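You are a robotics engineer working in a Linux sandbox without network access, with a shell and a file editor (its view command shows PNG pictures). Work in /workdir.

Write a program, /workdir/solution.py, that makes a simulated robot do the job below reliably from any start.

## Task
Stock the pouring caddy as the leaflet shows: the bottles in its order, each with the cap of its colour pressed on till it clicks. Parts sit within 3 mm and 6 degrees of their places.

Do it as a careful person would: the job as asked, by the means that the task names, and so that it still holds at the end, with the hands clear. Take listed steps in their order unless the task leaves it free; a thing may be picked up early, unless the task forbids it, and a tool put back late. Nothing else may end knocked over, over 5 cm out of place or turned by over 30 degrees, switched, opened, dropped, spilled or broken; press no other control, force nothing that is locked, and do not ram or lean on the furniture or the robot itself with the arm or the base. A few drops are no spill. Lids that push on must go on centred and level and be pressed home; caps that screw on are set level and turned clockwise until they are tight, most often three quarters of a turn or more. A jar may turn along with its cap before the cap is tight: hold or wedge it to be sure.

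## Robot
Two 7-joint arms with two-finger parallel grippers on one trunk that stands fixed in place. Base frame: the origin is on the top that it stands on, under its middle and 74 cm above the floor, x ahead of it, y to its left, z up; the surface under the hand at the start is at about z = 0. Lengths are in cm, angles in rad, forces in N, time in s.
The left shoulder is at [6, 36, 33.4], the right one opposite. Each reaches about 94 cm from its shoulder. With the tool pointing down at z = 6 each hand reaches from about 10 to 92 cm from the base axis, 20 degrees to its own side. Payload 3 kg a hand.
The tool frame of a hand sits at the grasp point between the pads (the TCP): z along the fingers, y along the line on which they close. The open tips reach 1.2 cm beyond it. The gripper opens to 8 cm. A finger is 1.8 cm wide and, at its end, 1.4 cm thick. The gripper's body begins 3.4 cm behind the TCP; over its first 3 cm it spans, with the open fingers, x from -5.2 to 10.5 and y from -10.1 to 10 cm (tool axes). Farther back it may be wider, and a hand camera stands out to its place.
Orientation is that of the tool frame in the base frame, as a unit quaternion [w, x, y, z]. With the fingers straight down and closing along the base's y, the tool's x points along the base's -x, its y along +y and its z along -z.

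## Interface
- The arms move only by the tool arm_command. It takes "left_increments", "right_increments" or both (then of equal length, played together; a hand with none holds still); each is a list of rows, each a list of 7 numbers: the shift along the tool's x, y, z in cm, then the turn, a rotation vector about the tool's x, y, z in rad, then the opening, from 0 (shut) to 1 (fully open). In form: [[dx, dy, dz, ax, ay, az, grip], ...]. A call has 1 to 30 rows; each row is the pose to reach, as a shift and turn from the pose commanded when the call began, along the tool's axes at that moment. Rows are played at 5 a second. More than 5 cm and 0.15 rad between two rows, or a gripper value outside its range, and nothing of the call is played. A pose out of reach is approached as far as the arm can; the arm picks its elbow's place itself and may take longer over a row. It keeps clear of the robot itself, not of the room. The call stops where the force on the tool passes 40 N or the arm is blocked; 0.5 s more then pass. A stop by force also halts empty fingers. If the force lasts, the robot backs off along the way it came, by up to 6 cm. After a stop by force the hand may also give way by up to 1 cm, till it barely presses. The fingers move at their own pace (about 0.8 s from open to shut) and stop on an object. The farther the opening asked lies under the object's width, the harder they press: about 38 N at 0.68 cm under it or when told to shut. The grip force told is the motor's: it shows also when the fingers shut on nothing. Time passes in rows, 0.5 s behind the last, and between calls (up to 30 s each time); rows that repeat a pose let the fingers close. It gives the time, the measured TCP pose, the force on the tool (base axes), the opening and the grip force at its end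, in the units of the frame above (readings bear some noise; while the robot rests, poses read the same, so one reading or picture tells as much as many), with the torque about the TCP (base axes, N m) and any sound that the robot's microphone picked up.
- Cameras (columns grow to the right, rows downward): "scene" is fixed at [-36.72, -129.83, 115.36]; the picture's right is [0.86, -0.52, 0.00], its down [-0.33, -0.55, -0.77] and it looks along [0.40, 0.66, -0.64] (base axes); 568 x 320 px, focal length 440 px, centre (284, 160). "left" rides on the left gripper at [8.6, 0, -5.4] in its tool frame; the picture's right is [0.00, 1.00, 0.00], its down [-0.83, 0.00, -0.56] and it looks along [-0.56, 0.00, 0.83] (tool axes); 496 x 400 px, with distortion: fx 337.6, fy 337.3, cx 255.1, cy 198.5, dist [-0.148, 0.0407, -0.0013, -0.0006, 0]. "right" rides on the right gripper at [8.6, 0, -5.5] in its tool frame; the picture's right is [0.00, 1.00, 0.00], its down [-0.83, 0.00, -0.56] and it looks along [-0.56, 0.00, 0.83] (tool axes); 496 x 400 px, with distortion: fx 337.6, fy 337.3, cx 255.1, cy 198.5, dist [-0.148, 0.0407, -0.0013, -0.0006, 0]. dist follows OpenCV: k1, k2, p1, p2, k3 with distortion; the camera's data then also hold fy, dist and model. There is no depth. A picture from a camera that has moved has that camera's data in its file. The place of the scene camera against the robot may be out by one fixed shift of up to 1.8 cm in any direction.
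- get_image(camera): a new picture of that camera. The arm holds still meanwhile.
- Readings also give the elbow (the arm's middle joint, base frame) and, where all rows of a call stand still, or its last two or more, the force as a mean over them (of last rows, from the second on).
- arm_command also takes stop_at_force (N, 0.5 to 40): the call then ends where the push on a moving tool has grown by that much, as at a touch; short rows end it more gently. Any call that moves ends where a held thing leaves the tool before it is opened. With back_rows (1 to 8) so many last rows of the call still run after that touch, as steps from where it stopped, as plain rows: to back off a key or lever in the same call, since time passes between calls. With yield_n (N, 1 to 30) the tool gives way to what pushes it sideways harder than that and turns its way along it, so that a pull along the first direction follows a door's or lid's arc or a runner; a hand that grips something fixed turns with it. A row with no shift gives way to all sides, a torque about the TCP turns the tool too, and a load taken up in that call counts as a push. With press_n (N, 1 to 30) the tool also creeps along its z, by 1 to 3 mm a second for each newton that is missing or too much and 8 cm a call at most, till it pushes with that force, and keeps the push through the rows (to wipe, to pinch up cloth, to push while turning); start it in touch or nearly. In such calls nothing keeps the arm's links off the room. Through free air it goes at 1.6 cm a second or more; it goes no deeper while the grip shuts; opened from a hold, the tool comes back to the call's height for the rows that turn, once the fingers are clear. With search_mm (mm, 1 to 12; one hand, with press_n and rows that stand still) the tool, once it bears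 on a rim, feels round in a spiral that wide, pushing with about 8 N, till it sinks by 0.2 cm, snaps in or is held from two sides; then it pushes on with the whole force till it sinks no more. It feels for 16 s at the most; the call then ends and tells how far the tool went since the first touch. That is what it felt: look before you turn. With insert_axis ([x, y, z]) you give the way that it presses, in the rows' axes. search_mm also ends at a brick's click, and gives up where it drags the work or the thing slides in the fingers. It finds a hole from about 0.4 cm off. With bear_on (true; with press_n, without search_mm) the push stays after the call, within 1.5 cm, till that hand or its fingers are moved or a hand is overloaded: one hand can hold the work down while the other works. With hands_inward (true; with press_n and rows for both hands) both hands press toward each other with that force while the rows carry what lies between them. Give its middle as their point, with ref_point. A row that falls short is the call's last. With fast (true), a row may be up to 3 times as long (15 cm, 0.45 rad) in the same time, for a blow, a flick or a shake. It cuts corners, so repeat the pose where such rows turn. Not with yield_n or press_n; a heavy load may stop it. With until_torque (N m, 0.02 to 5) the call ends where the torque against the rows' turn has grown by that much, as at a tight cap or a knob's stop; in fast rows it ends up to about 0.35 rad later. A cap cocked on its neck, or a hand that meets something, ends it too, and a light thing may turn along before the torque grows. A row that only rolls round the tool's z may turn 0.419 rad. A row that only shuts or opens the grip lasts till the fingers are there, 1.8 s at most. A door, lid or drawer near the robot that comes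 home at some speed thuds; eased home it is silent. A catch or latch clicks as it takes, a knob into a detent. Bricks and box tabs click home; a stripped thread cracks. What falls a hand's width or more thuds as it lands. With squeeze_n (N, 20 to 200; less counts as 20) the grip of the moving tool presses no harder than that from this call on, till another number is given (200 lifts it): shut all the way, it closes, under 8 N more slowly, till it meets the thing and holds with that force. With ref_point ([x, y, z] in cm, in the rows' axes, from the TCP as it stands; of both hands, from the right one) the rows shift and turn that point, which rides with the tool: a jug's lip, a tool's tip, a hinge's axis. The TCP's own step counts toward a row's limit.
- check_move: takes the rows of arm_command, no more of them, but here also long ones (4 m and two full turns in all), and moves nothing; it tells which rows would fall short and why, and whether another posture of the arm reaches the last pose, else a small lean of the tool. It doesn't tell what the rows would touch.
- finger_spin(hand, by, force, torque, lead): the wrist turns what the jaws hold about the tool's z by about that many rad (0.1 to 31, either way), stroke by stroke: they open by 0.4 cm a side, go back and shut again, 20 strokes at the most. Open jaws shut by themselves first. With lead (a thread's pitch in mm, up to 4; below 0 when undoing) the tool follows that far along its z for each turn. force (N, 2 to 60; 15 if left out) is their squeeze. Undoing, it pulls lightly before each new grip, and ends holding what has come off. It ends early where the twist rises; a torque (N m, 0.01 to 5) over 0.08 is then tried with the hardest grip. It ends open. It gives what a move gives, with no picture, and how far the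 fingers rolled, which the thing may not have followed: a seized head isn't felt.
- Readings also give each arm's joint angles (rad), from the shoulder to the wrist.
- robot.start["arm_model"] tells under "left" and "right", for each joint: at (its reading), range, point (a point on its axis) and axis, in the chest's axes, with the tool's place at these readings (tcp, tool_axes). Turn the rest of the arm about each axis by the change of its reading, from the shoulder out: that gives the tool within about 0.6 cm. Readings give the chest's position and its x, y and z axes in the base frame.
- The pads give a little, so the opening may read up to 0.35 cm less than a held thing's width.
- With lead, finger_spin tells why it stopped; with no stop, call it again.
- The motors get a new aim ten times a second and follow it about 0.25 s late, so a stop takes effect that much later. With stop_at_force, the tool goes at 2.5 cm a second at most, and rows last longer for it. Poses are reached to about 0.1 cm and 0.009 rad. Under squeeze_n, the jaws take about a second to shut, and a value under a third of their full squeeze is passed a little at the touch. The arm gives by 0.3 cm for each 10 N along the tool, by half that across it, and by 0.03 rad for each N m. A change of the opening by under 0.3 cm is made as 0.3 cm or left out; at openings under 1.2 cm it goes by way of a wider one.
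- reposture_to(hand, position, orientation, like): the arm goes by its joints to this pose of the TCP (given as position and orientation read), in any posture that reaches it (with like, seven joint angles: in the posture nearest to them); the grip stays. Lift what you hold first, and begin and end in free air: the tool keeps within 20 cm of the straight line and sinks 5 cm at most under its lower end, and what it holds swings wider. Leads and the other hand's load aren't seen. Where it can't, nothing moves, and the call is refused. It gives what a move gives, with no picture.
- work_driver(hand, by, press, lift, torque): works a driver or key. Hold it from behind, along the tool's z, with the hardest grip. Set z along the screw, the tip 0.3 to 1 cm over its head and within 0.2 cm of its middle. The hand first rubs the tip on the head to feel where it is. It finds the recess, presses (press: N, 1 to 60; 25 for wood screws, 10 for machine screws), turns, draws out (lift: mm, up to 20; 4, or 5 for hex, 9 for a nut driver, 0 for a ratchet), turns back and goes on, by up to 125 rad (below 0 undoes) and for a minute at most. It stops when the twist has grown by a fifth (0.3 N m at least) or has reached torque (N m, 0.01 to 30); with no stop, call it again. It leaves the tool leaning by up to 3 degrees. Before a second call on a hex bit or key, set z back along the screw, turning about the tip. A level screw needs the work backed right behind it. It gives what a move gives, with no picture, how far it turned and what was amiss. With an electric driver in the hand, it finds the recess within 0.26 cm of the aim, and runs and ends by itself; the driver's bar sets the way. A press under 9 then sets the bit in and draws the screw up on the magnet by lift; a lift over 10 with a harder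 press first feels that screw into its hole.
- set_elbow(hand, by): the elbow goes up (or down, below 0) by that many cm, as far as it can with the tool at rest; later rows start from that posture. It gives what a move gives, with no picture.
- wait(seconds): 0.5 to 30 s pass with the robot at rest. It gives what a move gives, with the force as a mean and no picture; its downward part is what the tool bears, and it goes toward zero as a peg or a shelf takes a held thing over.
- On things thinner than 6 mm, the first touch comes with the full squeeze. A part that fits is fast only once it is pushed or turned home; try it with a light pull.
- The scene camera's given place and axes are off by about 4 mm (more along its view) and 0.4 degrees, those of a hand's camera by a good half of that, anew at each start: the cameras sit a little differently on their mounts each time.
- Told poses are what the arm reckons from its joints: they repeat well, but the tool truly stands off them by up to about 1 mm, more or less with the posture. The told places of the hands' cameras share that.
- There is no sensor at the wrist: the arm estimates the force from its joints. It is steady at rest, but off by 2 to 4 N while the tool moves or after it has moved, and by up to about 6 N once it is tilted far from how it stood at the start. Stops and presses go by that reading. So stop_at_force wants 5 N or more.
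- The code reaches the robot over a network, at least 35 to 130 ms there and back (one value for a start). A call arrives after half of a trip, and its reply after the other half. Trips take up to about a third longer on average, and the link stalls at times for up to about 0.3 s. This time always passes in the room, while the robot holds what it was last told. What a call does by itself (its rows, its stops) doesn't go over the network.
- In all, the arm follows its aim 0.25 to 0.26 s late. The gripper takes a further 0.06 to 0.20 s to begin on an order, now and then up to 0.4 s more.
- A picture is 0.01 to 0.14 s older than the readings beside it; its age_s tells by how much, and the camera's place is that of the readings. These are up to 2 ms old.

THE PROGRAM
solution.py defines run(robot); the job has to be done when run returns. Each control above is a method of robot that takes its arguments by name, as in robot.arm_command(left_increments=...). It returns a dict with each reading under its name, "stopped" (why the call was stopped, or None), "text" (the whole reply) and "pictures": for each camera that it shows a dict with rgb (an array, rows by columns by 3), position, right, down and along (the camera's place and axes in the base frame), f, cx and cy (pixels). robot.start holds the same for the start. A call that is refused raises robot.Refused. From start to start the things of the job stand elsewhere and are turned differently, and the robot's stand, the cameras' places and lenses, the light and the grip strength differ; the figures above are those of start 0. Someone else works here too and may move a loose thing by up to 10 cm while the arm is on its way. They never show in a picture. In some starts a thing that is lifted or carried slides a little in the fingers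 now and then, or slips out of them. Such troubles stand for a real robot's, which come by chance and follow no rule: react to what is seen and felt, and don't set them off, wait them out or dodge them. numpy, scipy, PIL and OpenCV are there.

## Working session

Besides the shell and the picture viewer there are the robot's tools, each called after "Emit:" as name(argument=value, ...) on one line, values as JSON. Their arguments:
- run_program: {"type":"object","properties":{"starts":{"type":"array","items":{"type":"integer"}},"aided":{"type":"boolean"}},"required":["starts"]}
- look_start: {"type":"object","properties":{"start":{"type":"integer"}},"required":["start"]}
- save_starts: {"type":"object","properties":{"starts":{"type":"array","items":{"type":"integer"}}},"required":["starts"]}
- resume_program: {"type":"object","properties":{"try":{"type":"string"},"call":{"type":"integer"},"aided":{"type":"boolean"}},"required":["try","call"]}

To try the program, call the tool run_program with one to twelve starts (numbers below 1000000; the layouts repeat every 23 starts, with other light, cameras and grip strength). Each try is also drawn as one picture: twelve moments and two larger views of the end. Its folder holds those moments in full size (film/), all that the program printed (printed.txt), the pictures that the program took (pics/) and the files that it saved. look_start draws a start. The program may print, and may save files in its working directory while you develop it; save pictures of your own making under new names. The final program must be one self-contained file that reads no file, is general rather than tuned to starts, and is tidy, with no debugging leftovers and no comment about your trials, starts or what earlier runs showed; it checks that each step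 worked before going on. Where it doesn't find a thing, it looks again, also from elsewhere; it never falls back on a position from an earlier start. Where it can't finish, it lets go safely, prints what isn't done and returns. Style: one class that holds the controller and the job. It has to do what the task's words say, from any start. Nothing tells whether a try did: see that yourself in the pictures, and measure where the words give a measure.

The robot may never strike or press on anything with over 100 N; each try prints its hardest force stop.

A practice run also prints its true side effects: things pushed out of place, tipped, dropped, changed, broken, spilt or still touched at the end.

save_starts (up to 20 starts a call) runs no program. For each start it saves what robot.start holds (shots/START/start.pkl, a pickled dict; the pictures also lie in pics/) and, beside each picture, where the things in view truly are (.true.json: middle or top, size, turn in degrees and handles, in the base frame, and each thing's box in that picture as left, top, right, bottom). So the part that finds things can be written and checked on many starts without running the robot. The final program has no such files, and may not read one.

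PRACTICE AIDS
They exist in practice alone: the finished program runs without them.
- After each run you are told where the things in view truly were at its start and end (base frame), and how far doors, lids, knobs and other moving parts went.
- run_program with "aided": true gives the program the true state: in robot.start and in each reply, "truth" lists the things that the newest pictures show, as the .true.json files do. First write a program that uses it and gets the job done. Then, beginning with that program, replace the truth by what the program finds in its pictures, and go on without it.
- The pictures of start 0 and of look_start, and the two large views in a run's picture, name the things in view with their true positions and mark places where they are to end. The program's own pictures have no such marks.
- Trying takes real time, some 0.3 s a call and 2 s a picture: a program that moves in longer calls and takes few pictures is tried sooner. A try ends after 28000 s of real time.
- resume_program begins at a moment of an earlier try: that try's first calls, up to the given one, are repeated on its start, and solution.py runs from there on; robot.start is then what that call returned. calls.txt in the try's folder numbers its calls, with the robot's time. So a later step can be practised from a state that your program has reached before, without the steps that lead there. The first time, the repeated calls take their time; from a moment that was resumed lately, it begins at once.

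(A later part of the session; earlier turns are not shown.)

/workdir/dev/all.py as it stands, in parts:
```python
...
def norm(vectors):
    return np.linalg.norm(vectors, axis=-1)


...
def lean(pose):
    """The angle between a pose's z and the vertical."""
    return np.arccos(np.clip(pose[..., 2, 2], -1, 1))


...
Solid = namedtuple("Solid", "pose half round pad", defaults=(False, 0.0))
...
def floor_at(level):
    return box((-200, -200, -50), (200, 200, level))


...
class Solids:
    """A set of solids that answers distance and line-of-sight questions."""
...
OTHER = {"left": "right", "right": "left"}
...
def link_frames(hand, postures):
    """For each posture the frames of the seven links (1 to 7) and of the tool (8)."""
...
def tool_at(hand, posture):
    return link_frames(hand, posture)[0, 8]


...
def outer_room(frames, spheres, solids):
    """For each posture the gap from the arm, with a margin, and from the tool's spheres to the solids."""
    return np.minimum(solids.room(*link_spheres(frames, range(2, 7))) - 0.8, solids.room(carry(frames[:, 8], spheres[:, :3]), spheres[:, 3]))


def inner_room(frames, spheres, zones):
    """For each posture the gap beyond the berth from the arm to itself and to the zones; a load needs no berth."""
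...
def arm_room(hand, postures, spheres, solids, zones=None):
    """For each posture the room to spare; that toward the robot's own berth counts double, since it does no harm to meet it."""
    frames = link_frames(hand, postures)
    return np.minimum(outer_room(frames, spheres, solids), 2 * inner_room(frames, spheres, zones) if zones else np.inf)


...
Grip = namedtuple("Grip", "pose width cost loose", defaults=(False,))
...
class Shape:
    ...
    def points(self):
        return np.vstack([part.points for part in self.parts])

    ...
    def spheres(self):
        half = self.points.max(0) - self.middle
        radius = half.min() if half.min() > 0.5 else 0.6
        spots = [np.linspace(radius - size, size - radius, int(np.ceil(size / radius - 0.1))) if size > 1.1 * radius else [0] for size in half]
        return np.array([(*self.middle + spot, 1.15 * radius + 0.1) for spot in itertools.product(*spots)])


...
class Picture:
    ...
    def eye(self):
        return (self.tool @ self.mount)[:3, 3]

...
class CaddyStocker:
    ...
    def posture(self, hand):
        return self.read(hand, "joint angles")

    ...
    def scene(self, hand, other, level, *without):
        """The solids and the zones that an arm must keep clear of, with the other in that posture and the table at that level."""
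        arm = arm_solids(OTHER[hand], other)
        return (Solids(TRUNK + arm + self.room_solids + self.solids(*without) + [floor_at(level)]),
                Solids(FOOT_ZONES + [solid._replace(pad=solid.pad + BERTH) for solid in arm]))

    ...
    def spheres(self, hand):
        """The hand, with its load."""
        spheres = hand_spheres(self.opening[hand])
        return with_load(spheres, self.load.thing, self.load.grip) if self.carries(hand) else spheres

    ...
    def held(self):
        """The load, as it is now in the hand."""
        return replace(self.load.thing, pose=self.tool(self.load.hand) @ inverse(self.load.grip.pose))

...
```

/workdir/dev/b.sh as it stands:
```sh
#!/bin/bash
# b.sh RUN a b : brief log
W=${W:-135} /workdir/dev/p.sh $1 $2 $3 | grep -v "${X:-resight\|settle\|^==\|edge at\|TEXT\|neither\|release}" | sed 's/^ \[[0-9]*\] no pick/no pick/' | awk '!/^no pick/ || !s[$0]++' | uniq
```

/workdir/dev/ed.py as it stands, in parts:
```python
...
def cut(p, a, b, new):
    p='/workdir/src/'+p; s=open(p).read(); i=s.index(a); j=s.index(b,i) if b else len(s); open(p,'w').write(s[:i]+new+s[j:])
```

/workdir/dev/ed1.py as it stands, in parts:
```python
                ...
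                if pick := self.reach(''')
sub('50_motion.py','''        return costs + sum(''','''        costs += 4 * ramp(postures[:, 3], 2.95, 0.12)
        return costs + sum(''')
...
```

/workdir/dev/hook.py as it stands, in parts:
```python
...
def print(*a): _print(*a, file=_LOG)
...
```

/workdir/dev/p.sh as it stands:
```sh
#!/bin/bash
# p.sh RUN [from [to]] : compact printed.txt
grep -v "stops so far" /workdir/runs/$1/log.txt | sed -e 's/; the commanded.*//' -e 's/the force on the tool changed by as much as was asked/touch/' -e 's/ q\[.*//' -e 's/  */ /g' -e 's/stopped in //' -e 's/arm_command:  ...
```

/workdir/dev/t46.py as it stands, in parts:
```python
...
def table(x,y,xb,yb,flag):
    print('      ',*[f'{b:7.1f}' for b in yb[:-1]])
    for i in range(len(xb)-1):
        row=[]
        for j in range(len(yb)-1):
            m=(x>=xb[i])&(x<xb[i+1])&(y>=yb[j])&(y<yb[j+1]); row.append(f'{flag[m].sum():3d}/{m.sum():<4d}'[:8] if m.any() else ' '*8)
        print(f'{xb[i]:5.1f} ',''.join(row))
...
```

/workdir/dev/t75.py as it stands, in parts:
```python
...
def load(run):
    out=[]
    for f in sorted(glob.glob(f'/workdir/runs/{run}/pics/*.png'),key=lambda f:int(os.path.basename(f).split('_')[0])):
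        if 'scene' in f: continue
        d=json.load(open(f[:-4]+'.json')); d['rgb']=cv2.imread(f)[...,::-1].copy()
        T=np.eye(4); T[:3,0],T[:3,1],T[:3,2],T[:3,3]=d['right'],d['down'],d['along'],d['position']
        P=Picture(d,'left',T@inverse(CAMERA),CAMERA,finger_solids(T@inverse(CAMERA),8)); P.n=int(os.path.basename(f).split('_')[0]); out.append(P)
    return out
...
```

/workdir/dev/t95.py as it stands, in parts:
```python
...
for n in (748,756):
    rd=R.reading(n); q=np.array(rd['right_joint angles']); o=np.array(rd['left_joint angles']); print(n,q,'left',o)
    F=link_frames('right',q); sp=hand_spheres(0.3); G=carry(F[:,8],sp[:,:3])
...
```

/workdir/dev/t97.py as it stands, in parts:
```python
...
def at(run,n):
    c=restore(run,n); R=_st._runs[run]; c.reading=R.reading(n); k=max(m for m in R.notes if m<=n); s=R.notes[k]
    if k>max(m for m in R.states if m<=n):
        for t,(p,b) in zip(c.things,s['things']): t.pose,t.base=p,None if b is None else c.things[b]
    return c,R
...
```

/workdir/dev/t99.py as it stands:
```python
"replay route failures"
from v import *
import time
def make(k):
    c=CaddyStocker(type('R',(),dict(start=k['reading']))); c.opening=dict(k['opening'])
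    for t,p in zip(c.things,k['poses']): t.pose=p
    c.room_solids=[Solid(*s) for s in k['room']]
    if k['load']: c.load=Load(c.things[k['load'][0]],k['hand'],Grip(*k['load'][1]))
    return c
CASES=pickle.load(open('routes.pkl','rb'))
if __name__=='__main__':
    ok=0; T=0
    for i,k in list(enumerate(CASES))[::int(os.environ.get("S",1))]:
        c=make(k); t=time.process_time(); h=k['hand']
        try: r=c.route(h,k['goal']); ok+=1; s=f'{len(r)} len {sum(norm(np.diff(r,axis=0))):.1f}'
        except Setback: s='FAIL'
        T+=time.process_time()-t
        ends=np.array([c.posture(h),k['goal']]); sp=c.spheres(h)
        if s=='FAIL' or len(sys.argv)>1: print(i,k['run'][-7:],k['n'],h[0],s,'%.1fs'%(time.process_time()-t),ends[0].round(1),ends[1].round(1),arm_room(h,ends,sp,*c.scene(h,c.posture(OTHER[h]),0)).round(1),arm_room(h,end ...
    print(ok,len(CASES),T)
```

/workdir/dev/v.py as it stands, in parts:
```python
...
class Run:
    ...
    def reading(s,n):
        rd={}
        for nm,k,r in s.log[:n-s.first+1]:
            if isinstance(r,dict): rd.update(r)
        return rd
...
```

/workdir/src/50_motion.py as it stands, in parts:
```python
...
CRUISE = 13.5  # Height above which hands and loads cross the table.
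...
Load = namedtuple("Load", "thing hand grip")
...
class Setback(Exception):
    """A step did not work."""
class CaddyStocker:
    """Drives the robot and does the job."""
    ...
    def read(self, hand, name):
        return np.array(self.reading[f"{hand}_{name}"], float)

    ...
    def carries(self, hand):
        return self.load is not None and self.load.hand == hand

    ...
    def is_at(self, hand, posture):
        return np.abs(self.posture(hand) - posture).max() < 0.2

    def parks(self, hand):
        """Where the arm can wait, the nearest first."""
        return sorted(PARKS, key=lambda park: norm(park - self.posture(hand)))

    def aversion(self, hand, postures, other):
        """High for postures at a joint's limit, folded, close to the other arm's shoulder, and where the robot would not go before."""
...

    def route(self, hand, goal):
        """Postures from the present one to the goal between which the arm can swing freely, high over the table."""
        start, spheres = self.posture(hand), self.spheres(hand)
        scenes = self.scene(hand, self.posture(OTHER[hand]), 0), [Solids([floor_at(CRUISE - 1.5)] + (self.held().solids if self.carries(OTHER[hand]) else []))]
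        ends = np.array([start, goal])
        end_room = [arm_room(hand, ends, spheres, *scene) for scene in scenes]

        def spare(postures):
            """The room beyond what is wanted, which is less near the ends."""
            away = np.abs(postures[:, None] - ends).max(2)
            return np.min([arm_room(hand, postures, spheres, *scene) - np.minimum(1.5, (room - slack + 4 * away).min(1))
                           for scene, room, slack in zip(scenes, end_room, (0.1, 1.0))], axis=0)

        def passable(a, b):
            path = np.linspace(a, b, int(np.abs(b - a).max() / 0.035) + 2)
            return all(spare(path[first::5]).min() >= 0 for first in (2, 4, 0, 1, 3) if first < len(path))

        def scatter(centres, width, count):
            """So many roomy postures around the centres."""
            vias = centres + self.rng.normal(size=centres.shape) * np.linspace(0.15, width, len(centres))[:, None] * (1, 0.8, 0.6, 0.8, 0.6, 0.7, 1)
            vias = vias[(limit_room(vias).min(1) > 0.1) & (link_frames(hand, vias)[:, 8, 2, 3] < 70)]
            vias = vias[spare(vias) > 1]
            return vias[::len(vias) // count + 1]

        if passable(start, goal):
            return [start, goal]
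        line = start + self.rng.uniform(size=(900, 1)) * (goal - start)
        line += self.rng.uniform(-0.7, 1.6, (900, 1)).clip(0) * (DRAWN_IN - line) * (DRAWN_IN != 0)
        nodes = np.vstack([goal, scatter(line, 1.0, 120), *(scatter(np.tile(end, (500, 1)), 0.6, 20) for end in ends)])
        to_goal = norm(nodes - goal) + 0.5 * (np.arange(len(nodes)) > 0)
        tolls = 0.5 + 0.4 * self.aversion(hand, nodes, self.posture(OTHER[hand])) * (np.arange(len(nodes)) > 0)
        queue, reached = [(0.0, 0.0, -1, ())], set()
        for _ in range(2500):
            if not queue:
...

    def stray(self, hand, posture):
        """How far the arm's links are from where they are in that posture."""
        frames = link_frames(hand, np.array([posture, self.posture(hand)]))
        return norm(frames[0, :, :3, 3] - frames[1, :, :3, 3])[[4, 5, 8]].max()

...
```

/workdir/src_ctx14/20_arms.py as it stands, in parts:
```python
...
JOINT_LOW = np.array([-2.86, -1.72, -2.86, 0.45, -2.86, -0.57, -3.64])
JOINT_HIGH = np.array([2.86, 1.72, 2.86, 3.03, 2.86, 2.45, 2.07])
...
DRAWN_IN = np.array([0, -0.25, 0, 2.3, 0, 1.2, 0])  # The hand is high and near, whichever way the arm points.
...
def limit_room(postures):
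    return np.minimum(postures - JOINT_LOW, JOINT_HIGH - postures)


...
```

```bash
cd /workdir/dev; export OMP_NUM_THREADS=1 OPENBLAS_NUM_THREADS=1; cat > /tmp/a.py <<'E'
from t99 import *
for i in (124,134,86):
    k=CASES[i]; c=make(k); h=k['hand']; sp=c.spheres(h); sc=c.scene(h,c.posture(OTHER[h]),0); fl=Solids([floor_at(12)])
    e=k['goal'] if i!=86 else c.posture(h); print(i,e,tool_at(h,e)[:3,3],tool_at(h,e)[:3,2])
    for j in range(7):
        for s in (-1,1):
            P=e+np.outer(np.arange(0,0.7,0.1),s*np.eye(7)[j]); F=link_frames(h,P)
            print(j+1,s,'out',outer_room(F,sp,sc[0]).round(1),'in',(2*inner_room(F,sp,sc[1])).round(0),'fl',arm_room(h,P,sp,fl).round(0))
E
PYTHONPATH=.:$PYTHONPATH python3 /tmp/a.py
```

```text
124 [-2.48  0.32  2.14  2.86  2.59 -0.53 -3.44] [22.72 46.31 14.42] [-0. -0. -1.]
1 -1 out [4.1 4.2 4.2 4.2 4.2 4.2 4.2] in [2. 2. 2. 2. 2. 2. 2.] fl [-3. -3. -3. -3. -3. -3. -3.]
1 1 out [4.1 3.6 2.6 2.1 2.4 1.7 1.9] in [2. 2. 2. 2. 2. 2. 2.] fl [-3. -3. -3. -3. -3. -3. -3.]
2 -1 out [4.1 3.8 3.1 2.5 2.1 2.  2.2] in [ 2.  2.  2.  1. -1. -2. -2.] fl [-3. -4. -4. -4. -4. -4. -3.]
2 1 out [4.1 2.9 1.8 1.2 1.9 3.4 4.2] in [2. 2. 2. 2. 2. 2. 2.] fl [-3. -2. -1. -0.  1.  3.  4.]
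3 -1 out [4.1 4.2 4.  3.5 3.1 2.6 2.1] in [2. 1. 1. 0. 0. 0. 0.] fl [-3. -4. -4. -5. -5. -6. -6.]
3 1 out [4.1 3.1 2.3 1.2 0.8 1.3 1.1] in [2. 3. 4. 5. 6. 7. 8.] fl [-3. -3. -2. -1. -1. -0.  0.]
4 -1 out [4.1 0.2 2.  4.2 4.2 4.2 4.2] in [ 2.  8. 10. 10. 10. 10. 10.] fl [-3. -1.  1.  4.  4.  4.  4.]
4 1 out [ 4.1  0.1 -3.4 -4.3 -5.  -5.5 -2.4] in [  2.  -4. -11. -16. -19. -21. -20.] fl [-3. -4. -5. -6. -5. -5. -3.]
5 -1 out [ 4.1  3.6  3.3  2.1  1.3  1.  -0.1] in [2. 3. 4. 5. 6. 7. 8.] fl [-3. -3. -3. -3. -2. -2. -1.]
5 1 out [4.1 4.2 4.1 2.8 1.5 0.9 1.1] in [ 2.  1.  1.  0.  0. -0. -1.] fl [-3. -3. -3. -3. -2. -2. -1.]
6 -1 out [4.1 3.3 2.5 2.8 3.8 4.2 4.2] in [ 2.  1. -0. -2. -4. -6. -8.] fl [-3. -2. -1.  1.  2.  4.  4.]
6 1 out [ 4.1  1.8 -0.2 -1.3 -0.7  0.8 -0.4] in [2. 2. 2. 1. 1. 0. 1.] fl [-3. -4. -4. -5. -5. -4. -4.]
7 -1 out [4.1 4.1 3.7 3.4 3.3 3.3 3.3] in [2. 2. 2. 2. 1. 1. 1.] fl [-3. -3. -3. -3. -3. -3. -3.]
7 1 out [4.1 4.1 4.1 4.1 4.1 4.1 3.8] in [2. 2. 2. 2. 2. 2. 2.] fl [-3. -3. -3. -3. -3. -3. -3.]
134 [ 0.07  0.2  -1.03  2.72 -2.65 -0.36  1.26] [22.27 53.13  9.4 ] [-0.  0. -1.]
1 -1 out [ 1.5  0.6 -0.3  1.1  3.   4.2  4.2] in [6. 6. 6. 6. 6. 6. 6.] fl [-7. -7. -7. -7. -7. -7. -7.]
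1 1 out [ 1.5  1.3  1.3 -0.3 -0.7 -1.5 -2.2] in [6. 6. 6. 6. 6. 6. 6.] fl [-7. -7. -7. -7. -7. -7. -7.]
2 -1 out [ 1.5  1.4 -0.2 -1.2  1.1  4.   4.2] in [ 6.  9. 10. 10. 10. 10. 10.] fl [-7. -6. -4. -2.  1.  3.  4.]
2 1 out [ 1.5  0.1 -0.2  0.2  0.9  0.7  0.8] in [ 6.  3.  1. -1. -3. -4. -5.] fl [ -7.  -9. -10. -11. -11. -11. -11.]
3 -1 out [ 1.5  0.3 -0.2  1.5  3.6  4.2  4.2] in [6. 6. 7. 8. 8. 8. 8.] fl [-7. -7. -7. -6. -6. -5. -5.]
3 1 out [ 1.5  0.8  0.4 -0.  -0.2 -0.8 -0.6] in [6. 5. 5. 5. 4. 4. 4.] fl [-7. -8. -8. -8. -8. -9. -9.]
4 -1 out [ 1.5  0.2 -1.2  0.8  4.2  4.2  4.2] in [ 6. 10. 10. 10. 10. 10. 10.] fl [-7. -6. -4. -1.  2.  4.  4.]
4 1 out [ 1.5  0.6 -1.5 -3.5 -5.1 -5.4 -6.7] in [  6.  -4.  -7. -10. -16. -14. -18.] fl [-7. -8. -9. -8. -8. -6. -4.]
5 -1 out [1.5 1.5 1.4 1.4 2.1 3.  4.2] in [6. 4. 3. 2. 3. 4. 7.] fl [-7. -7. -7. -7. -7. -7. -6.]
5 1 out [ 1.5  1.5  0.5 -1.1 -2.4 -2.4 -1.6] in [ 6.  9. 10. 10. 10. 10. 10.] fl [-7. -7. -7. -7. -7. -7. -6.]
6 -1 out [1.5 2.1 2.4 3.2 3.9 4.2 4.2] in [6. 4. 4. 7. 7. 6. 5.] fl [-7. -6. -5. -4. -2. -0.  2.]
6 1 out [ 1.5 -0.2 -2.3 -2.4 -2.3 -2.4 -0.6] in [ 6.  8. 10. 10. 10. 10. 10.] fl [-7. -8. -9. -9. -9. -9. -8.]
7 -1 out [1.5 1.5 1.5 1.3 1.3 1.3 1.3] in [6. 5. 5. 6. 5. 5. 6.] fl [-7. -7. -7. -7. -7. -7. -7.]
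7 1 out [1.5 1.5 1.5 1.5 1.5 1.5 1.5] in [ 6.  6.  7.  9. 10. 10. 10.] fl [-7. -7. -7. -7. -7. -7. -7.]
86 [ 2.05 -0.27 -1.91  2.72  2.56 -0.46 -2.47] [28.63 36.87 10.26] [-0.07  0.   -1.  ]
1 -1 out [2.7 2.7 3.1 3.1 3.4 3.6 4.1] in [4. 4. 4. 4. 4. 4. 4.] fl [-3. -3. -3. -3. -3. -3. -3.]
1 1 out [2.7 2.7 2.8 2.9 3.3 2.9 3.8] in [4. 4. 4. 4. 4. 4. 4.] fl [-3. -3. -3. -3. -3. -3. -3.]
2 -1 out [2.7 2.1 1.4 0.5 1.5 1.3 0.4] in [ 4.  2.  1. -0. -1. -0.  0.] fl [-3. -4. -6. -7. -7. -8. -8.]
2 1 out [2.7 3.6 3.2 2.  2.5 4.2 4.2] in [ 4.  7.  9. 10. 10. 10. 10.] fl [-3. -2. -1.  0.  1.  3.  4.]
3 -1 out [2.7 2.3 2.7 2.4 2.6 3.4 3. ] in [4. 3. 3. 2. 1. 1. 0.] fl [-3. -4. -4. -5. -5. -5. -6.]
3 1 out [2.7 3.2 3.2 2.6 3.1 4.2 4.2] in [4. 5. 6. 7. 9. 8. 8.] fl [-3. -2. -2. -1. -1. -0.  1.]
4 -1 out [2.7 0.3 2.5 4.2 4.2 4.2 4.2] in [ 4. 10. 10. 10. 10. 10. 10.] fl [-3. -2. -0.  2.  4.  4.  4.]
4 1 out [ 2.7  1.3 -2.9 -3.5 -5.6 -6.3 -4. ] in [  4.  -1.  -8. -12. -15. -18. -15.] fl [-3. -4. -4. -4. -4. -2. -1.]
5 -1 out [ 2.7  2.6  1.4 -0.1 -0.2  0.  -1.1] in [ 4.  6.  9. 10. 10. 10. 10.] fl [-3. -3. -3. -3. -3. -3. -3.]
5 1 out [2.7 3.2 3.4 3.8 4.2 4.2 4.2] in [4. 4. 4. 5. 7. 6. 4.] fl [-3. -3. -3. -3. -3. -2. -2.]
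6 -1 out [2.7 3.8 4.2 4.2 4.2 4.2 4.2] in [4. 5. 7. 6. 4. 2. 0.] fl [-3. -2. -1. -0.  1.  3.  4.]
6 1 out [ 2.7  2.1  0.5 -0.6 -1.7 -2.5 -1.6] in [ 4.  5.  7. 10. 10. 10. 10.] fl [-3. -4. -5. -6. -6. -7. -7.]
7 -1 out [2.7 2.8 2.9 2.4 2.  1.8 1.7] in [4. 5. 5. 6. 7. 8. 9.] fl [-3. -3. -3. -3. -3. -3. -3.]
7 1 out [2.7 2.7 2.8 2.8 2.6 2.1 1.5] in [4. 4. 5. 5. 6. 7. 8.] fl [-3. -3. -3. -3. -3. -3. -3.]
```

```bash
cd /workdir/dev; export OMP_NUM_THREADS=1 OPENBLAS_NUM_THREADS=1; cat > /tmp/e.py <<'E'
from ed import *
cut('50_motion.py','''    def route(self, hand, goal):''','''    def stray(self''','''    def route(self, hand, goal):
        """Postures from the present one to the goal between which the arm can swing freely, high over the table."""
        ends, spheres, other = np.array([self.posture(hand), goal]), self.spheres(hand), self.posture(OTHER[hand])
        scenes = self.scene(hand, other, 0), [Solids([floor_at(CRUISE - 1.5)] + (self.held().solids if self.carries(OTHER[hand]) else []))]
        end_room = [arm_room(hand, ends, spheres, *scene) - slack for scene, slack in zip(scenes, (0.1, 1.0))]

        def spare(postures):
            """The room beyond what is wanted, which is less near the ends."""
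            away = np.abs(postures[:, None] - ends).max(2)
            return np.min([arm_room(hand, postures, spheres, *scene) - np.minimum(1.5, (room + 4 * away).min(1))
                           for scene, room in zip(scenes, end_room)], axis=0)

        def vias():
            """Roomy postures around the straight way, the best first."""
            postures = ends[0] + self.rng.uniform(-0.2, 1.2, (600, 1)).clip(0, 1) * (goal - ends[0])
            postures += self.rng.uniform(-0.7, 1.5, (600, 1)).clip(0) * (DRAWN_IN - postures) * (DRAWN_IN != 0)
            postures += self.rng.normal(size=(600, 7)) * np.linspace(0.15, 1.0, 600)[:, None] * (1, 0.8, 0.6, 0.8, 0.6, 0.7, 1)
            postures = postures[(limit_room(postures).min(1) > 0.1) & (link_frames(hand, postures)[:, 8, 2, 3] < 70)]
            postures = postures[spare(postures) > 1]
            return postures[np.argsort(norm(postures[:, None] - ends).sum(1) + 0.4 * self.aversion(hand, postures, other))]

        if points := join(ends, vias, spare):
            return points
        raise Setback(f"no free way for the {hand} arm")

''')
s=open('/workdir/src/20_arms.py').read()
s=s.rstrip('\n')+'''


def advance(origins, targets, spare):
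    """The share of the way from each origin to its target over which there is room to spare."""
    steps = np.ceil(np.abs(targets - origins).max(1) / 0.035).clip(1)
    done, going = np.zeros(len(steps)), np.arange(len(steps))
    while len(going):
        shares = np.minimum((done[going, None] + np.arange(1, 5)) / steps[going, None], 1)
        ahead = origins[going, None] + shares[..., None] * (targets - origins)[going, None]
        gains = np.cumprod(spare(ahead.reshape(-1, 7)).reshape(-1, 4) >= 0, axis=1).sum(1)
        done[going] += gains
        going = going[(gains == 4) & (done[going] < steps[going])]
    return np.minimum(done / steps, 1)


def straighten(points, spare):
    """A chain of postures without those that can be left out."""
    if len(points) < 3:
        return points
    shares = advance(np.tile(points[0], (len(points) - 2, 1)), np.array(points[2:]), spare)
    return points[:1] + straighten(points[np.flatnonzero(np.r_[1, shares] == 1)[-1] + 1:], spare)


def join(ends, vias, spare):
    """A chain of postures between the two ends, or None: from both, trails grow toward ever new vias until they meet at one."""
    if advance(ends[:1], ends[1:], spare) == 1:
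        return list(ends)
    trees = [[[end]] for end in ends]
    for count in range(1, 25):
        targets, arrivals = vias()[::count][:20], []
        for trails in trees if len(targets) else ():
            tips = np.array([trail[-1] for trail in trails])
            nearest = norm(targets[:, None] - tips).argmin(1)
            ways = targets - tips[nearest]
            shares = advance(tips[nearest], targets, spare)
            arrivals.append([trails[index] if share == 1 else None for index, share in zip(nearest, shares)])
            trails += [trails[index] + [tips[index] + (share if share == 1 else 0.8 * share) * way]
                       for index, share, way in zip(nearest, shares, ways) if share * norm(way) > 0.15]
        for target, there, back in zip(targets, *arrivals):
            if there and back:
                return straighten(there + [target] + back[::-1], spare)
    return None


'''
open('/workdir/src/20_arms.py','w').write(s)
E
tail -25 ../src/20_arms.py; PYTHONPATH=.:$PYTHONPATH python3 /tmp/e.py; time S=2 python3 t99.py v | cut -c1-170 | tail -90
```

```text
def posture_cost(postures, start):
    """Low for postures that are near the start, far from the limits and not contorted."""
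    return (0.5 * np.abs(postures - start).max(-1) + 1.5 * np.exp(-limit_room(postures) / 0.12).sum(-1)
            + np.abs(postures) @ (0.05, 0.1, 0.25, 0, 0.15, 0, 0))


def follow(hand, postures, legs):
    """For each posture those through which the tool reaches its pose of each leg in turn, and how many legs it can follow."""
    path, sound = [], []
    for goals in legs:
        for _ in range(2):
            frames = link_frames(hand, postures)
            tools = frames[:, 8]
            error = np.c_[(goals - tools)[:, :3, 3] / 100, np.cross(tools[:, :3, :3], goals[:, :3, :3], axis=1).sum(2) / 2]
            axes = frames[:, 1:8, :3, 2] * JOINT_SIGN[:, None] * np.linalg.det(MIRROR[hand])
            levers = np.dstack([np.cross(axes, tools[:, None, :3, 3] - frames[:, 1:8, :3, 3]) / 100, axes])
            step = (levers @ np.linalg.solve(np.swapaxes(levers, 1, 2) @ levers + 1e-4 * np.eye(6), error[..., None]))[..., 0]
            postures = postures + step
        path.append(postures)
        sound.append((np.abs(step).max(1) < 0.02) & (limit_room(postures).min(1) > 0.03))
    return np.stack(path, axis=1), np.cumprod(sound, axis=0).sum(0)


0 start48 501 r 4 len 7.4 1.9s [-0.  -0.2 -1.4  1.9  0.   1.3 -0.8] [ 1.   1.  -0.2  1.1  1.   1.3  1.1] [2.5 4.2] [4.2 1.4]
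2 start48 736 l FAIL 3.1s [ 0.6 -0.3 -0.1  2.8 -0.   1.  -3.1] [-2.2  0.5  1.7  2.8  2.4 -0.2 -3.5] [4.2 1.7] [ 1.4 -7.1]
4 start48 804 l FAIL 2.4s [ 2.5  0.2 -1.1  2.7 -2.6 -0.4  1.6] [ 0.3  0.2 -1.1  2.6 -2.6 -0.4  1.4] [4.2 2.4] [-6.7 -5.7]
6 start48 804 l FAIL 3.4s [ 2.5  0.2 -1.1  2.7 -2.6 -0.4  1.6] [-1.4  0.2  0.9  2.6  2.7 -0.4 -3.3] [4.2 2.2] [-6.7 -6.6]
8 start48 842 l FAIL 4.1s [-1.6  0.2  0.3  2.2 -0.1  0.7 -1.6] [ 1.6 -0.2 -2.   2.6  2.6 -0.5 -2.9] [4.2 2.4] [ 1.4 -5.5]
10 start48 874 l 4 len 7.5 2.9s [-1.2  0.7  0.2  1.5 -0.1  1.   0.9] [ 1.5 -0.3 -2.   2.6  2.4 -0.5 -2.4] [4.2 2.1] [ 1.5 -6.6]
12 start48 874 l FAIL 4.4s [-1.2  0.7  0.2  1.5 -0.1  1.   0.9] [-1.7  0.4  1.3  2.7  2.2 -0.5 -3.3] [4.2 1.7] [ 1.5 -7.1]
14 start48 976 l FAIL 4.5s [-1.2  0.4  0.   1.9  0.   0.8 -2.5] [ 0.5  0.4 -1.3  2.7 -2.2 -0.5  0.9] [4.2 1.9] [ 1.4 -6.9]
16 start48 1008 l FAIL 4.1s [-1.2  0.6 -0.   1.6  0.3  1.2  0.7] [-2.1  0.6  1.4  2.6  2.6 -0.5 -1.1] [4.2 2.5] [ 1.4 -5.6]
18 start49 300 r 4 len 5.2 2.1s [-0.  -0.2 -1.4  1.9  0.   1.3 -0.8] [ 0.9  0.7  0.4  1.5  0.4  1.1 -1.8] [2.4 4.2] [4.2 4.2]
20 start49 1163 l 4 len 6.2 3.3s [ 1.   0.2 -0.4  2.2  0.1  0.7 -0.8] [ 0.9  0.2 -1.5  2.7 -2.7 -0.4  1.6] [4.2 3. ] [ 1.4 -4.9]
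22 start49 1371 l FAIL 2.5s [ 0.3  0.2 -1.   2.8 -2.5 -0.4  1.3] [ 0.4  0.2 -1.   2.7 -2.8 -0.4  1.8] [-2.  -1.9] [-13.1 -13. ]
24 start49 1388 r 4 len 5.4 1.2s [-0.  -0.2 -1.4  1.9  0.   1.3 -0.8] [ 1.   1.1  0.1  0.6 -0.1  1.4 -2. ] [2.5 4.2] [4.2 4.2]
26 start49 1388 r 5 len 5.7 2.0s [-0.  -0.2 -1.4  1.9  0.   1.3 -0.8] [ 1.2  1.2 -0.4  0.6  0.4  1.4 -2.2] [2.5 4.2] [4.2 4.2]
28 start49 1388 r 5 len 6.1 2.9s [-0.  -0.2 -1.4  1.9  0.   1.3 -0.8] [ 1.3  1.2 -0.7  0.6  0.7  1.5  0.9] [2.5 4.2] [4.2 4.2]
30 start49 1388 r FAIL 4.0s [-0.  -0.2 -1.4  1.9  0.   1.3 -0.8] [-2.3 -1.2 -2.5  0.6 -0.6  1.4 -1.9] [2.5 4.2] [4.2 4.2]
32 start49 1388 r 5 len 5.8 1.7s [-0.  -0.2 -1.4  1.9  0.   1.3 -0.8] [ 1.1  1.1 -0.   0.6  0.   1.4 -0.5] [2.5 4.2] [4.2 4.2]
34 start49 1388 r 5 len 6.1 2.3s [-0.  -0.2 -1.4  1.9  0.   1.3 -0.8] [ 1.2  0.9 -0.1  1.  -0.3  1.1  1.2] [2.5 3.9] [4.2 4.2]
36 start49 1388 r 4 len 5.2 2.1s [-0.  -0.2 -1.4  1.9  0.   1.3 -0.8] [ 1.2  0.8 -0.2  1.1  0.2  1.2 -2.2] [2.5 4.2] [4.2 4.2]
38 start49 1389 r 3 len 4.2 2.3s [ 0.2 -0.7 -1.   1.8  0.1  1.6 -1.8] [ 0.7  0.8  0.5  1.1 -0.4  1.3 -1.9] [4.2 4.2] [4.2 4.2]
40 start49 1952 r FAIL 4.2s [ 0.  -0.2 -1.4  1.9  0.   1.3 -0.8] [-2.1 -1.1 -2.5  0.8 -0.6  1.4  1.7] [2.4 2. ] [4.2 4.2]
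42 start49 2061 r 5 len 5.4 2.1s [-1.3 -0.1 -0.   1.9  0.   1.3 -0.8] [ 1.2  0.9 -0.1  1.  -0.3  1.1 -2. ] [4.2 4.2] [4.2 4.2]
44 start54 839 l FAIL 4.3s [ 1.1  1.   0.3  0.8 -0.   1.6  0.6] [ 0.1 -0.2  0.6  3.  -2.2  0.  -0.6] [2.9 1.6] [ 1.2 -7. ]
46 start54 839 l FAIL 4.1s [ 1.1  1.   0.3  0.8 -0.   1.6  0.6] [ 0.1 -0.2  0.6  3.  -2.2  0.  -0.6] [2.9 1.6] [ 1.2 -7. ]
48 start54 1046 l 3 len 5.3 1.5s [-1.2 -0.2  0.8  2.7  0.3  0.6 -3.3] [ 1.9  0.2 -1.   2.6 -2.7 -0.4 -2.3] [4.2 2.4] [ 1.5 -5.9]
50 start54 1079 l FAIL 3.7s [-0.4 -0.2 -0.   2.7  0.   0.6 -1.5] [ 0.2  0.2  0.9  2.6  2.6 -0.4 -2.5] [4.2 2.1] [ 1.5 -6.5]
52 start54 1079 l FAIL 3.9s [-0.4 -0.2 -0.   2.7  0.   0.6 -1.5] [-0.   0.4  1.3  2.7  2.3 -0.5 -2. ] [4.2 1.9] [ 1.5 -6.9]
54 start54 1164 l 3 len 3.7 1.5s [-1.2 -0.3  2.   2.6 -2.6 -0.5 -0.6] [-0.8  0.6  1.5  2.2 -0.7  1.  -1.9] [2.5 4.2] [-2.4  4.2]
56 start55 643 r 3 len 5.2 1.5s [-1.3 -0.1 -0.   1.9  0.   1.3 -0.8] [ 0.7  0.7  0.6  1.6 -0.6  1.3 -3.4] [4.2 4.2] [4.2 1.6]
58 start55 693 l FAIL 3.5s [ 1.2 -0.2 -0.5  2.7 -0.1  0.6 -1.6] [-2.5  0.3  2.1  2.8  2.6 -0.5 -3.2] [4.2 2.1] [ 1.5 -3.6]
60 start55 693 l FAIL 3.7s [ 1.2 -0.2 -0.5  2.7 -0.1  0.6 -1.6] [-2.5  0.3  2.1  2.8  2.6 -0.5 -3.2] [4.2 2.1] [ 1.5 -3.6]
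62 start55 726 l FAIL 3.9s [-0.7  0.7 -0.2  1.3  0.1  1.1  1.3] [-2.5  0.3  2.1  2.8  2.6 -0.5 -3.2] [4.2 2.2] [ 1.5 -3.6]
64 start55 755 l FAIL 3.8s [-1.   0.6 -0.1  1.6  0.1  1.  -1.1] [-2.5  0.3  2.1  2.8  2.6 -0.5 -3.2] [4.2 2. ] [ 1.3 -3.7]
66 start55 755 l FAIL 3.8s [-1.   0.6 -0.1  1.6  0.1  1.  -1.1] [-2.5  0.3  2.1  2.8  2.6 -0.5 -3.2] [4.2 2. ] [ 1.3 -3.7]
68 start55 815 r 4 len 4.8 1.7s [-0.  -0.2 -1.4  1.9  0.   1.3 -0.8] [ 1.2  1.   0.   1.   0.5  0.5 -0.7] [2.5 3. ] [4.2 4.2]
70 start55 927 l FAIL 3.6s [-0.9  0.7  0.   1.3 -0.   1.1 -2. ] [-2.5  0.3  2.1  2.8  2.6 -0.5 -3.2] [4.2 2.1] [ 1.5 -3.6]
72 start55 927 l FAIL 3.6s [-0.9  0.7  0.   1.3 -0.   1.1 -2. ] [-2.5  0.3  2.1  2.8  2.6 -0.5 -3.2] [4.2 2.1] [ 1.5 -3.6]
74 start63 634 l 4 len 5.0 1.5s [ 0.1  0.2  0.7  2.2 -0.2  0.7 -2.9] [ 1.6 -0.2 -1.8  2.7  2.7 -0.4 -2.9] [4.2 2.7] [ 1.6 -6. ]
76 start63 634 l FAIL 3.6s [ 0.1  0.2  0.7  2.2 -0.2  0.7 -2.9] [ 2.  -0.1 -2.2  2.7  2.8 -0.4 -3. ] [4.2 2.3] [ 1.6 -7.1]
78 start68 1143 l FAIL 4.5s [-1.1  0.4 -0.1  1.9  0.1  0.8 -2. ] [ 1.2  0.2 -1.3  2.7 -2.7 -0.4 -0.6] [4.2 4. ] [ 1.5 -2.9]
80 start68 1143 l FAIL 4.7s [-1.1  0.4 -0.1  1.9  0.1  0.8 -2. ] [-1.   0.2  1.2  2.7  2.7 -0.4  0.5] [4.2 3.5] [ 1.5 -3.7]
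82 start68 1177 l 4 len 5.2 3.4s [-1.3  0.4  0.1  2.  -0.   0.7  0.4] [-2.  -0.2  1.8  2.7 -2.7 -0.4 -0.6] [4.2 3.9] [ 1.5 -2.8]
84 start68 1210 l 3 len 4.0 2.0s [-1.1  0.4 -0.   2.   0.   0.7 -2.7] [-1.1  0.2  1.2  2.8  2.7 -0.4 -2.6] [4.2 2.7] [ 1.4 -3.8]
86 start68 1236 l FAIL 4.2s [ 2.  -0.3 -1.9  2.7  2.6 -0.5 -2.5] [ 1.7  0.  -1.1  2.5  0.   0.7 -0.2] [2.7 4.2] [-3.   4.2]
88 start68 1236 l FAIL 4.2s [ 2.  -0.3 -1.9  2.7  2.6 -0.5 -2.5] [ 1.6  0.  -0.9  2.5  0.   0.7 -1.5] [2.7 4.2] [-3.   4.2]
90 start69 175 l 4 len 3.8 1.9s [-0.  -0.2 -1.4  1.9 -0.   1.3 -0.8] [ 1.   0.  -0.5  2.4  0.   0.8 -0.8] [2.6 4.2] [4.2 4.2]
92 start69 495 l FAIL 3.7s [-0.8 -0.4  0.9  2.8  0.5  0.7 -2.8] [-2.   0.7  1.6  2.8 -0.1  0.8  1.1] [1.8 1.4] [4.2 1.2]
94 start69 828 r FAIL 4.3s [ 0.5 -0.  -0.6  2.6 -0.   0.5 -0.9] [-0.4  0.2  1.2  2.7  2.7 -0.4 -2. ] [4.2 3.8] [ 1.5 -3.9]
96 start71 373 r 5 len 6.6 2.3s [-0.  -0.2 -1.4  1.9  0.   1.3 -0.8] [ 1.2  0.9 -0.2  1.2  0.4  1.  -1.5] [2.4 4.2] [4.2 1.8]
98 start71 644 l 3 len 6.1 2.5s [-1.3  0.2  1.3  2.8  2.6 -0.4 -2.6] [ 0.9 -0.3 -0.4  2.8 -0.1  1.   0.1] [2.6 4.2] [-3.2  4.2]
100 start71 644 l 3 len 3.8 2.9s [-1.3  0.2  1.3  2.8  2.6 -0.4 -2.6] [-0.5 -0.6  1.1  2.8  0.5  1.1 -0.6] [2.6 4.2] [-3.2  4.2]
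102 start71 644 l FAIL 4.0s [-1.3  0.2  1.3  2.8  2.6 -0.4 -2.6] [-1.6  0.6  2.2  2.8 -0.6  1.2  0. ] [2.6 4.2] [-3.2  4.2]
104 start71 644 l 4 len 5.8 1.7s [-1.3  0.2  1.3  2.8  2.6 -0.4 -2.6] [-2.1  0.4  2.6  2.8 -0.3  1.1 -0. ] [2.6 4.2] [-3.2  4.2]
106 start71 644 l 3 len 4.7 2.4s [-1.3  0.2  1.3  2.8  2.6 -0.4 -2.6] [ 0.6  0.1 -0.1  2.4 -0.   1.5 -3.2] [2.6 4.2] [-3.2  1. ]
108 start71 703 l FAIL 2.6s [ 2.5  0.2 -1.2  2.7 -2.6 -0.4  1.6] [ 0.2  0.2 -1.   2.6 -2.6 -0.4  1.4] [4.2 2.4] [-6.8 -6.2]
110 start71 703 l 4 len 9.1 1.7s [ 2.5  0.2 -1.2  2.7 -2.6 -0.4  1.6] [-1.4  0.2  0.9  2.6  2.7 -0.4 -3.3] [4.2 2.1] [-6.8 -6.6]
112 start71 741 l FAIL 4.0s [-1.5  0.2  0.1  2.2 -0.   0.7 -1.8] [ 1.6 -0.3 -2.1  2.6  2.6 -0.4 -3.4] [4.2 2.3] [ 1.5 -6.5]
114 start71 773 l FAIL 4.4s [-1.1  0.7  0.   1.5 -0.   1.   0.3] [ 0.5  0.4 -1.3  2.7 -2.2 -0.5  1.7] [4.2 2.2] [ 1.6 -6.6]
116 start71 773 l FAIL 3.9s [-1.1  0.7  0.   1.5 -0.   1.   0.3] [ 0.1  0.2 -0.8  2.6 -2.7 -0.4  2. ] [4.2 2.1] [ 1.6 -6.7]
118 start72 689 r 5 len 5.9 1.9s [-0.  -0.2 -1.4  1.9  0.   1.3 -0.8] [ 0.1  1.1  1.4  2.3 -1.6  0.8  0.6] [2.4 4.2] [ 4.2 -0.1]
120 start75 292 r 5 len 4.0 2.2s [-0.  -0.2 -1.4  1.9  0.   1.3 -0.8] [ 1.2  0.4  0.1  2.2 -0.1  0.5 -1.1] [2.5 2.7] [ 4.2 -4.9]
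122 start76 665 r 3 len 3.7 2.4s [-0.  -0.2 -1.4  1.9  0.   1.3 -0.8] [ 1.2  0.6 -0.2  1.6 -0.1  0.8 -2.1] [2.5 4.2] [4.2 4.2]
124 start78 790 l FAIL 3.9s [ 1.2 -0.2 -0.5  2.6 -0.1  0.6  0.3] [-2.5  0.3  2.1  2.9  2.6 -0.5 -3.4] [4.2 1.8] [ 1.6 -3.1]
126 start78 790 l FAIL 4.0s [ 1.2 -0.2 -0.5  2.6 -0.1  0.6  0.3] [-2.5  0.3  2.1  2.9  2.6 -0.5 -3.4] [4.2 1.8] [ 1.6 -3.1]
128 start78 819 l FAIL 3.8s [ 0.7  0.2  0.1  2.1 -0.   0.8 -2.7] [-2.5  0.3  2.1  2.9  2.6 -0.5 -3.4] [4.2 1.9] [ 1.6 -3.2]
130 start78 851 l FAIL 4.1s [-0.9 -0.  -0.1  2.5 -0.   0.7  1.1] [-2.5  0.3  2.1  2.9  2.6 -0.5 -3.4] [4.2 1.9] [ 1.5 -3.2]
132 start78 851 l FAIL 4.1s [-0.9 -0.  -0.1  2.5 -0.   0.7  1.1] [-2.5  0.3  2.1  2.9  2.6 -0.5 -3.4] [4.2 1.9] [ 1.5 -3.2]
134 start78 924 l 6 len 6.2 4.9s [-0.2  0.3  0.6  2.2 -0.2  0.7 -0. ] [ 0.1  0.2 -1.   2.7 -2.6 -0.4  1.3] [4.2 1.5] [ 1.6 -7.3]
136 start78 957 l FAIL 4.0s [-1.  -0.  -0.1  2.5 -0.   0.6 -2.7] [ 1.1 -0.2 -1.7  2.7  2.6 -0.4 -3.5] [4.2 2.5] [ 1.4 -5.6]
138 start78 957 l FAIL 3.9s [-1.  -0.  -0.1  2.5 -0.   0.6 -2.7] [ 1.6 -0.2 -2.3  2.7  2.8 -0.4 -3.5] [4.2 1.5] [ 1.4 -7.3]
140 start78 989 l 3 len 5.3 3.4s [-1.1 -0.   0.   2.5  0.   0.6  1.1] [-2.   0.2  1.3  2.7  2.6 -0.4 -2.7] [4.2 0.1] [ -2.2 -10. ]
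142 start78 1140 l FAIL 3.7s [ 0.7  0.2  0.1  2.2 -0.   0.7 -2.6] [-2.5  0.3  2.1  2.9  2.6 -0.5 -3.4] [4.2 1.9] [ 1.5 -3.1]
144 start78 1140 l FAIL 3.7s [ 0.7  0.2  0.1  2.2 -0.   0.7 -2.6] [-2.5  0.3  2.1  2.9  2.6 -0.5 -3.4] [4.2 1.9] [ 1.5 -3.1]
146 start78 1169 l FAIL 4.2s [ 0.8  0.2 -0.   2.1 -0.   0.8  0.2] [-2.5  0.3  2.1  2.9  2.6 -0.5 -3.4] [4.2 2. ] [ 1.6 -3.1]
148 start78 1198 l FAIL 3.9s [ 0.8  0.2  0.   2.1 -0.   0.8 -2. ] [-2.5  0.3  2.1  2.9  2.6 -0.5 -3.4] [4.2 1.9] [ 1.5 -3.1]
150 start78 1236 l FAIL 4.4s [-1.   0.1 -0.1  2.3  0.3  0.9 -2.5] [-1.5  0.2  0.2  2.7 -2.5 -0.5  0.5] [4.2 1.9] [ 1.4 -6.9]
152 start78 1236 l 4 len 6.5 2.9s [-1.   0.1 -0.1  2.3  0.3  0.9 -2.5] [ 1.  -0.1 -2.4  2.8 -2.5 -0.4  0.7] [4.2 3.3] [ 1.4 -4.4]
154 start78 1270 l FAIL 3.8s [ 0.8  0.4 -1.6  2.6  0.2  0.4  1.1] [-2.3  0.5  1.3  2.7  2.7 -0.4  1.8] [4.2 1.8] [ 1.3 -7. ]
156 start78 1305 l FAIL 4.4s [ 1.2  0.2 -0.4  2.3 -0.5  0.5 -1.7] [-1.4  0.2  0.1  2.7 -2.4 -0.5 -2.7] [4.2 1.6] [ 1.4 -7.2]
158 start78 1305 l FAIL 4.6s [ 1.2  0.2 -0.4  2.3 -0.5  0.5 -1.7] [-2.4  0.6  1.4  2.7  2.7 -0.4 -1.3] [4.2 2.3] [ 1.4 -6.2]
160 start78 1348 l FAIL 4.6s [ 1.   0.3 -0.1  2.  -0.4  0.9 -1. ] [-2.6  0.6  1.6  2.8  2.6 -0.4 -0.9] [4.2 3.1] [ 1.3 -4.4]
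162 start78 1389 l FAIL 3.6s [ 0.5 -0.2 -1.4  2.7 -1.7  0.2 -3.3] [ 1.1 -0.1 -2.5  2.8 -2.5 -0.4 -2.4] [3.6 3.2] [ 0.1 -4.6]
164 start78 1389 l FAIL 3.9s [ 0.5 -0.2 -1.4  2.7 -1.7  0.2 -3.3] [-2.7  0.6  1.9  2.9  2.4 -0.4 -0.4] [3.6 1.9] [ 0.1 -3.7]
166 start78 1423 l FAIL 4.8s [-1.   0.6 -0.   1.6  0.   0.9 -0.9] [ 1.3 -0.2 -2.   2.7  2.6 -0.4 -3. ] [4.2 2.1] [ 1.4 -6.7]
32 168 276.9184124760001
real	4m39.268s
user	4m34.676s
sys	0m2.905s
```

```bash
cd /workdir/dev; export OMP_NUM_THREADS=1 OPENBLAS_NUM_THREADS=1; cat > /tmp/e.py <<'E'
from ed import *
cut('50_motion.py','''        def vias():''','''    def stray(self''','''        def scatter(centres, width):
            """Roomy postures around the centres."""
            postures = centres + self.rng.normal(size=centres.shape) * self.rng.uniform(0.15, width, (len(centres), 1)) * (1, 0.8, 0.6, 0.8, 0.6, 0.7, 1)
            postures = np.clip(postures, JOINT_LOW + 0.1, JOINT_HIGH - 0.1)
            return postures[(spare(postures) > 1) & (link_frames(hand, postures)[:, 8, 2, 3] < 70)]

        def vias(stage, tips):
            """Postures around the straight way, at first the best of them, and later also some around the tips."""
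            line = ends[0] + self.rng.uniform(size=(500, 1)) * (goal - ends[0])
            postures = scatter(line + self.rng.uniform(-0.7, 1.5, (500, 1)).clip(0) * (DRAWN_IN - line) * (DRAWN_IN != 0), 1.0)
            postures = postures[np.argsort(norm(postures[:, None] - ends).sum(1) + 0.4 * self.aversion(hand, postures, other))]
            return np.vstack([postures[::stage][:20], *(scatter(self.rng.choice(own, 100), 0.6)[:20] for own in tips if stage > 2)])

        if points := join(ends, vias, spare):
            return points
        raise Setback(f"no free way for the {hand} arm")

''')
cut('20_arms.py','''    for count in range(1, 25):''','''        for target, there''','''    for stage in range(1, 21):
        tips = [np.array([trail[-1] for trail in trails]) for trails in trees]
        targets, arrivals = vias(stage, tips), []
        for trails, own in zip(trees, tips):
            nearest = norm(targets[:, None] - own).argmin(1)
            ways, shares = targets - own[nearest], advance(own[nearest], targets, spare)
            arrivals.append([trails[index] if share == 1 else None for index, share in zip(nearest, shares)])
            trails += [trails[index] + [own[index] + (share if share == 1 else 0.8 * share) * way]
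                       for index, share, way in zip(nearest, shares, ways) if share * norm(way) > 0.15]
''')
E
PYTHONPATH=.:$PYTHONPATH python3 /tmp/e.py; cat > t99.py <<'E'
"replay route failures: t99.py start step"
from v import *
import time
def make(k):
    c=CaddyStocker(type('R',(),dict(start=k['reading']))); c.opening=dict(k['opening'])
    for t,p in zip(c.things,k['poses']): t.pose=p
    c.room_solids=[Solid(*s) for s in k['room']]
    if k['load']: c.load=Load(c.things[k['load'][0]],k['hand'],Grip(*k['load'][1]))
    return c
CASES=pickle.load(open(os.environ.get('CASES','routes.pkl'),'rb'))
if __name__=='__main__':
    out=[]; T=0
    for i,k in list(enumerate(CASES))[int(sys.argv[1])::int(sys.argv[2])]:
        c=make(k); t=time.process_time(); h=k['hand']
        try: r=c.route(h,k['goal']); s=f'{len(r)}/{sum(norm(np.diff(r,axis=0))):.0f}'
        except Setback: s='FAIL'
        t=time.process_time()-t; T+=t; out.append(f'{i}:{s}({t:.0f}s)')
    print(' '.join(out)); print(sum('FAIL' in o for o in out),'fail of',len(out),'cpu',T)
E
time (python3 t99.py 0 4 & python3 t99.py 2 4; wait)
```

```text
0:4/5(3s) 4:3/4(2s) 8:4/6(1s) 12:4/6(2s) 16:5/6(2s) 20:4/6(1s) 24:6/6(3s) 28:5/7(4s) 32:4/6(3s) 36:4/7(3s) 40:FAIL(8s) 44:3/5(1s) 48:3/5(1s) 52:4/4(4s) 56:4/5(1s) 60:5/7(2s) 64:4/6(2s) 68:4/6(3s) 72:3/5(3s) 76:4/7(1s) 80:4/6(1s) 84:3/4(2s) 88:3/4(1s) 92:5/6(1s) 96:4/5(3s) 100:3/5(1s) 104:4/6(1s) 108:3/4(1s) 112:4/6(2s) 116:4/5(2s) 120:4/4(3s) 124:4/8(1s) 128:5/6(2s) 132:4/7(2s) 136:5/6(2s) 140:3/7(1s) 144:5/7(2s) 148:6/8(2s) 152:4/7(1s) 156:5/5(2s) 160:4/6(1s) 164:3/8(1s)
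1 fail of 42 cpu 86.49373654700003
2:4/5(2s) 6:4/9(1s) 10:4/7(3s) 14:3/6(3s) 18:4/5(3s) 22:5/1(2s) 26:5/6(3s) 30:FAIL(8s) 34:4/5(3s) 38:4/6(2s) 42:3/5(3s) 46:3/5(1s) 50:6/6(2s) 54:3/3(1s) 58:5/7(2s) 62:4/8(2s) 66:4/6(2s) 70:3/5(3s) 74:4/6(1s) 78:3/5(1s) 82:4/5(1s) 86:3/4(1s) 90:4/3(1s) 94:3/4(1s) 98:3/7(1s) 102:4/7(1s) 106:3/5(1s) 110:4/9(2s) 114:3/5(2s) 118:6/6(2s) 122:3/4(3s) 126:4/8(1s) 130:4/7(2s) 134:6/7(2s) 138:5/7(2s) 142:5/7(2s) 146:5/8(2s) 150:4/6(2s) 154:5/7(4s) 158:6/8(3s) 162:4/3(1s) 166:5/7(2s)
1 fail of 42 cpu 87.51686786799996
real	1m31.020s
user	2m48.442s
sys	0m6.585s
```

```bash
cd /workdir/dev; export OMP_NUM_THREADS=1 OPENBLAS_NUM_THREADS=1; cat > /tmp/a.py <<'E'
from t97 import *
import re,heapq,textwrap,lib
old=open('/workdir/src_ctx14/50_motion.py').read(); old=textwrap.dedent(old[old.index('    def route('):old.index('    def stray(')]).replace('def route','def old_route'); exec(old,vars(lib)); old_route=lib.old_route
res=[]
for run in ('029_start70','029_start72','029_start74','029_start77'):
    L=open(f'/workdir/runs/{run}/log.txt').read().split('\n')
    for l in L:
        m=re.match(r' +\[(\d+)\] pick .* (left|right) lean.*q\[([^\]]*)\]',l)
        if m:
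            c,R=at(run,int(m.group(1))); h=m.group(2); goal=np.array(m.group(3).split(),float); o=OTHER[h]
            for hand,g in ((o,c.parks(o)[0]),(h,goal)):
                if not c.is_at(hand,g):
                    row=[]
                    for f in (old_route,CaddyStocker.route):
                        t=time.process_time()
                        try: r=f(c,hand,g); row+=[len(r)-1,sum(norm(np.diff(r,axis=0))),sum(int(np.abs(b-a)[:6].max()/0.9)+1 for a,b in zip(r,r[1:])),c.aversion(hand,np.array(r),c.posture(OTHER[hand]))[1:-1].sum()]
                        except Setback: row+=[np.nan]*4
                        row.append(time.process_time()-t)
                    res.append(row); c.reading[hand+'_joint angles']=g
res=np.array(res); print(len(res),np.isnan(res).sum(0)); ok=~np.isnan(res).any(1); print(res[ok].mean(0).reshape(2,-1)); print(res[ok].max(0).reshape(2,-1))
E
time PYTHONPATH=.:$PYTHONPATH python3 /tmp/a.py
```

```text
127 [2 2 2 2 0 0 0 0 0 0]
[[1.82 2.76 2.66 0.01 0.47]
 [1.84 2.75 2.63 0.06 0.55]]
[[4.   5.88 6.   1.34 4.41]
 [5.   6.46 7.   2.41 2.79]]
real	2m20.830s
user	2m18.562s
sys	0m2.193s
```

```bash
cd /workdir; W=200 X='TEXT\|neither' bash dev/b.sh 029_start68 265 330 | cut -c1-200 | head -50
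```

```text
 [269] resight red cap 0.69 d [0. -0.01 -0.13 0.41 0. 0. ]
 [269] face red cap [0. -0.12] lean 90 -> 90 red cap err [-0.01 0.09 -0.05] tilt 90
 [269] pick red cap [9.09 23.99 0.85] left lean 52 w2.8 cost 15.9
 [279] resight red cap 0.69 d [0. 0.19 0.05 -0.38 -0. -0. ]
 [282] resight red cap 0.67 d [-0. -0.09 -0.01 -1.18 -0. -0. ]
 [283] settle x0 miss [0.05 0.02 -0.03] rot [-0.02 -0.36 -0.01] red cap err [-0.06 -0.03 -0.05] tilt 90
red cap: the red cap is not in the fingers
== [287] t=476 real=572 red cap
 [306] locate red cap [0. 0.61] [10.32 27.86 0.85] lean 90 level True base None red cap err [0.02 -0.04 0.05] tilt 88 cpu 9
 [316] resight red cap 0.62 d [0. -0.02 -0. 2.39 0. -0. ]
 [319] resight red cap 0.64 d [-0. -0.07 -0.04 -3.19 -0. 0. ]
 [319] face red cap [0. -0.08 0. -0.19] lean 90 -> 90 red cap err [0.03 0.04 0.05] tilt 88
no pick for red cap [10.33 27.94 0.85]
== [319] t=552 real=693 red cap
```

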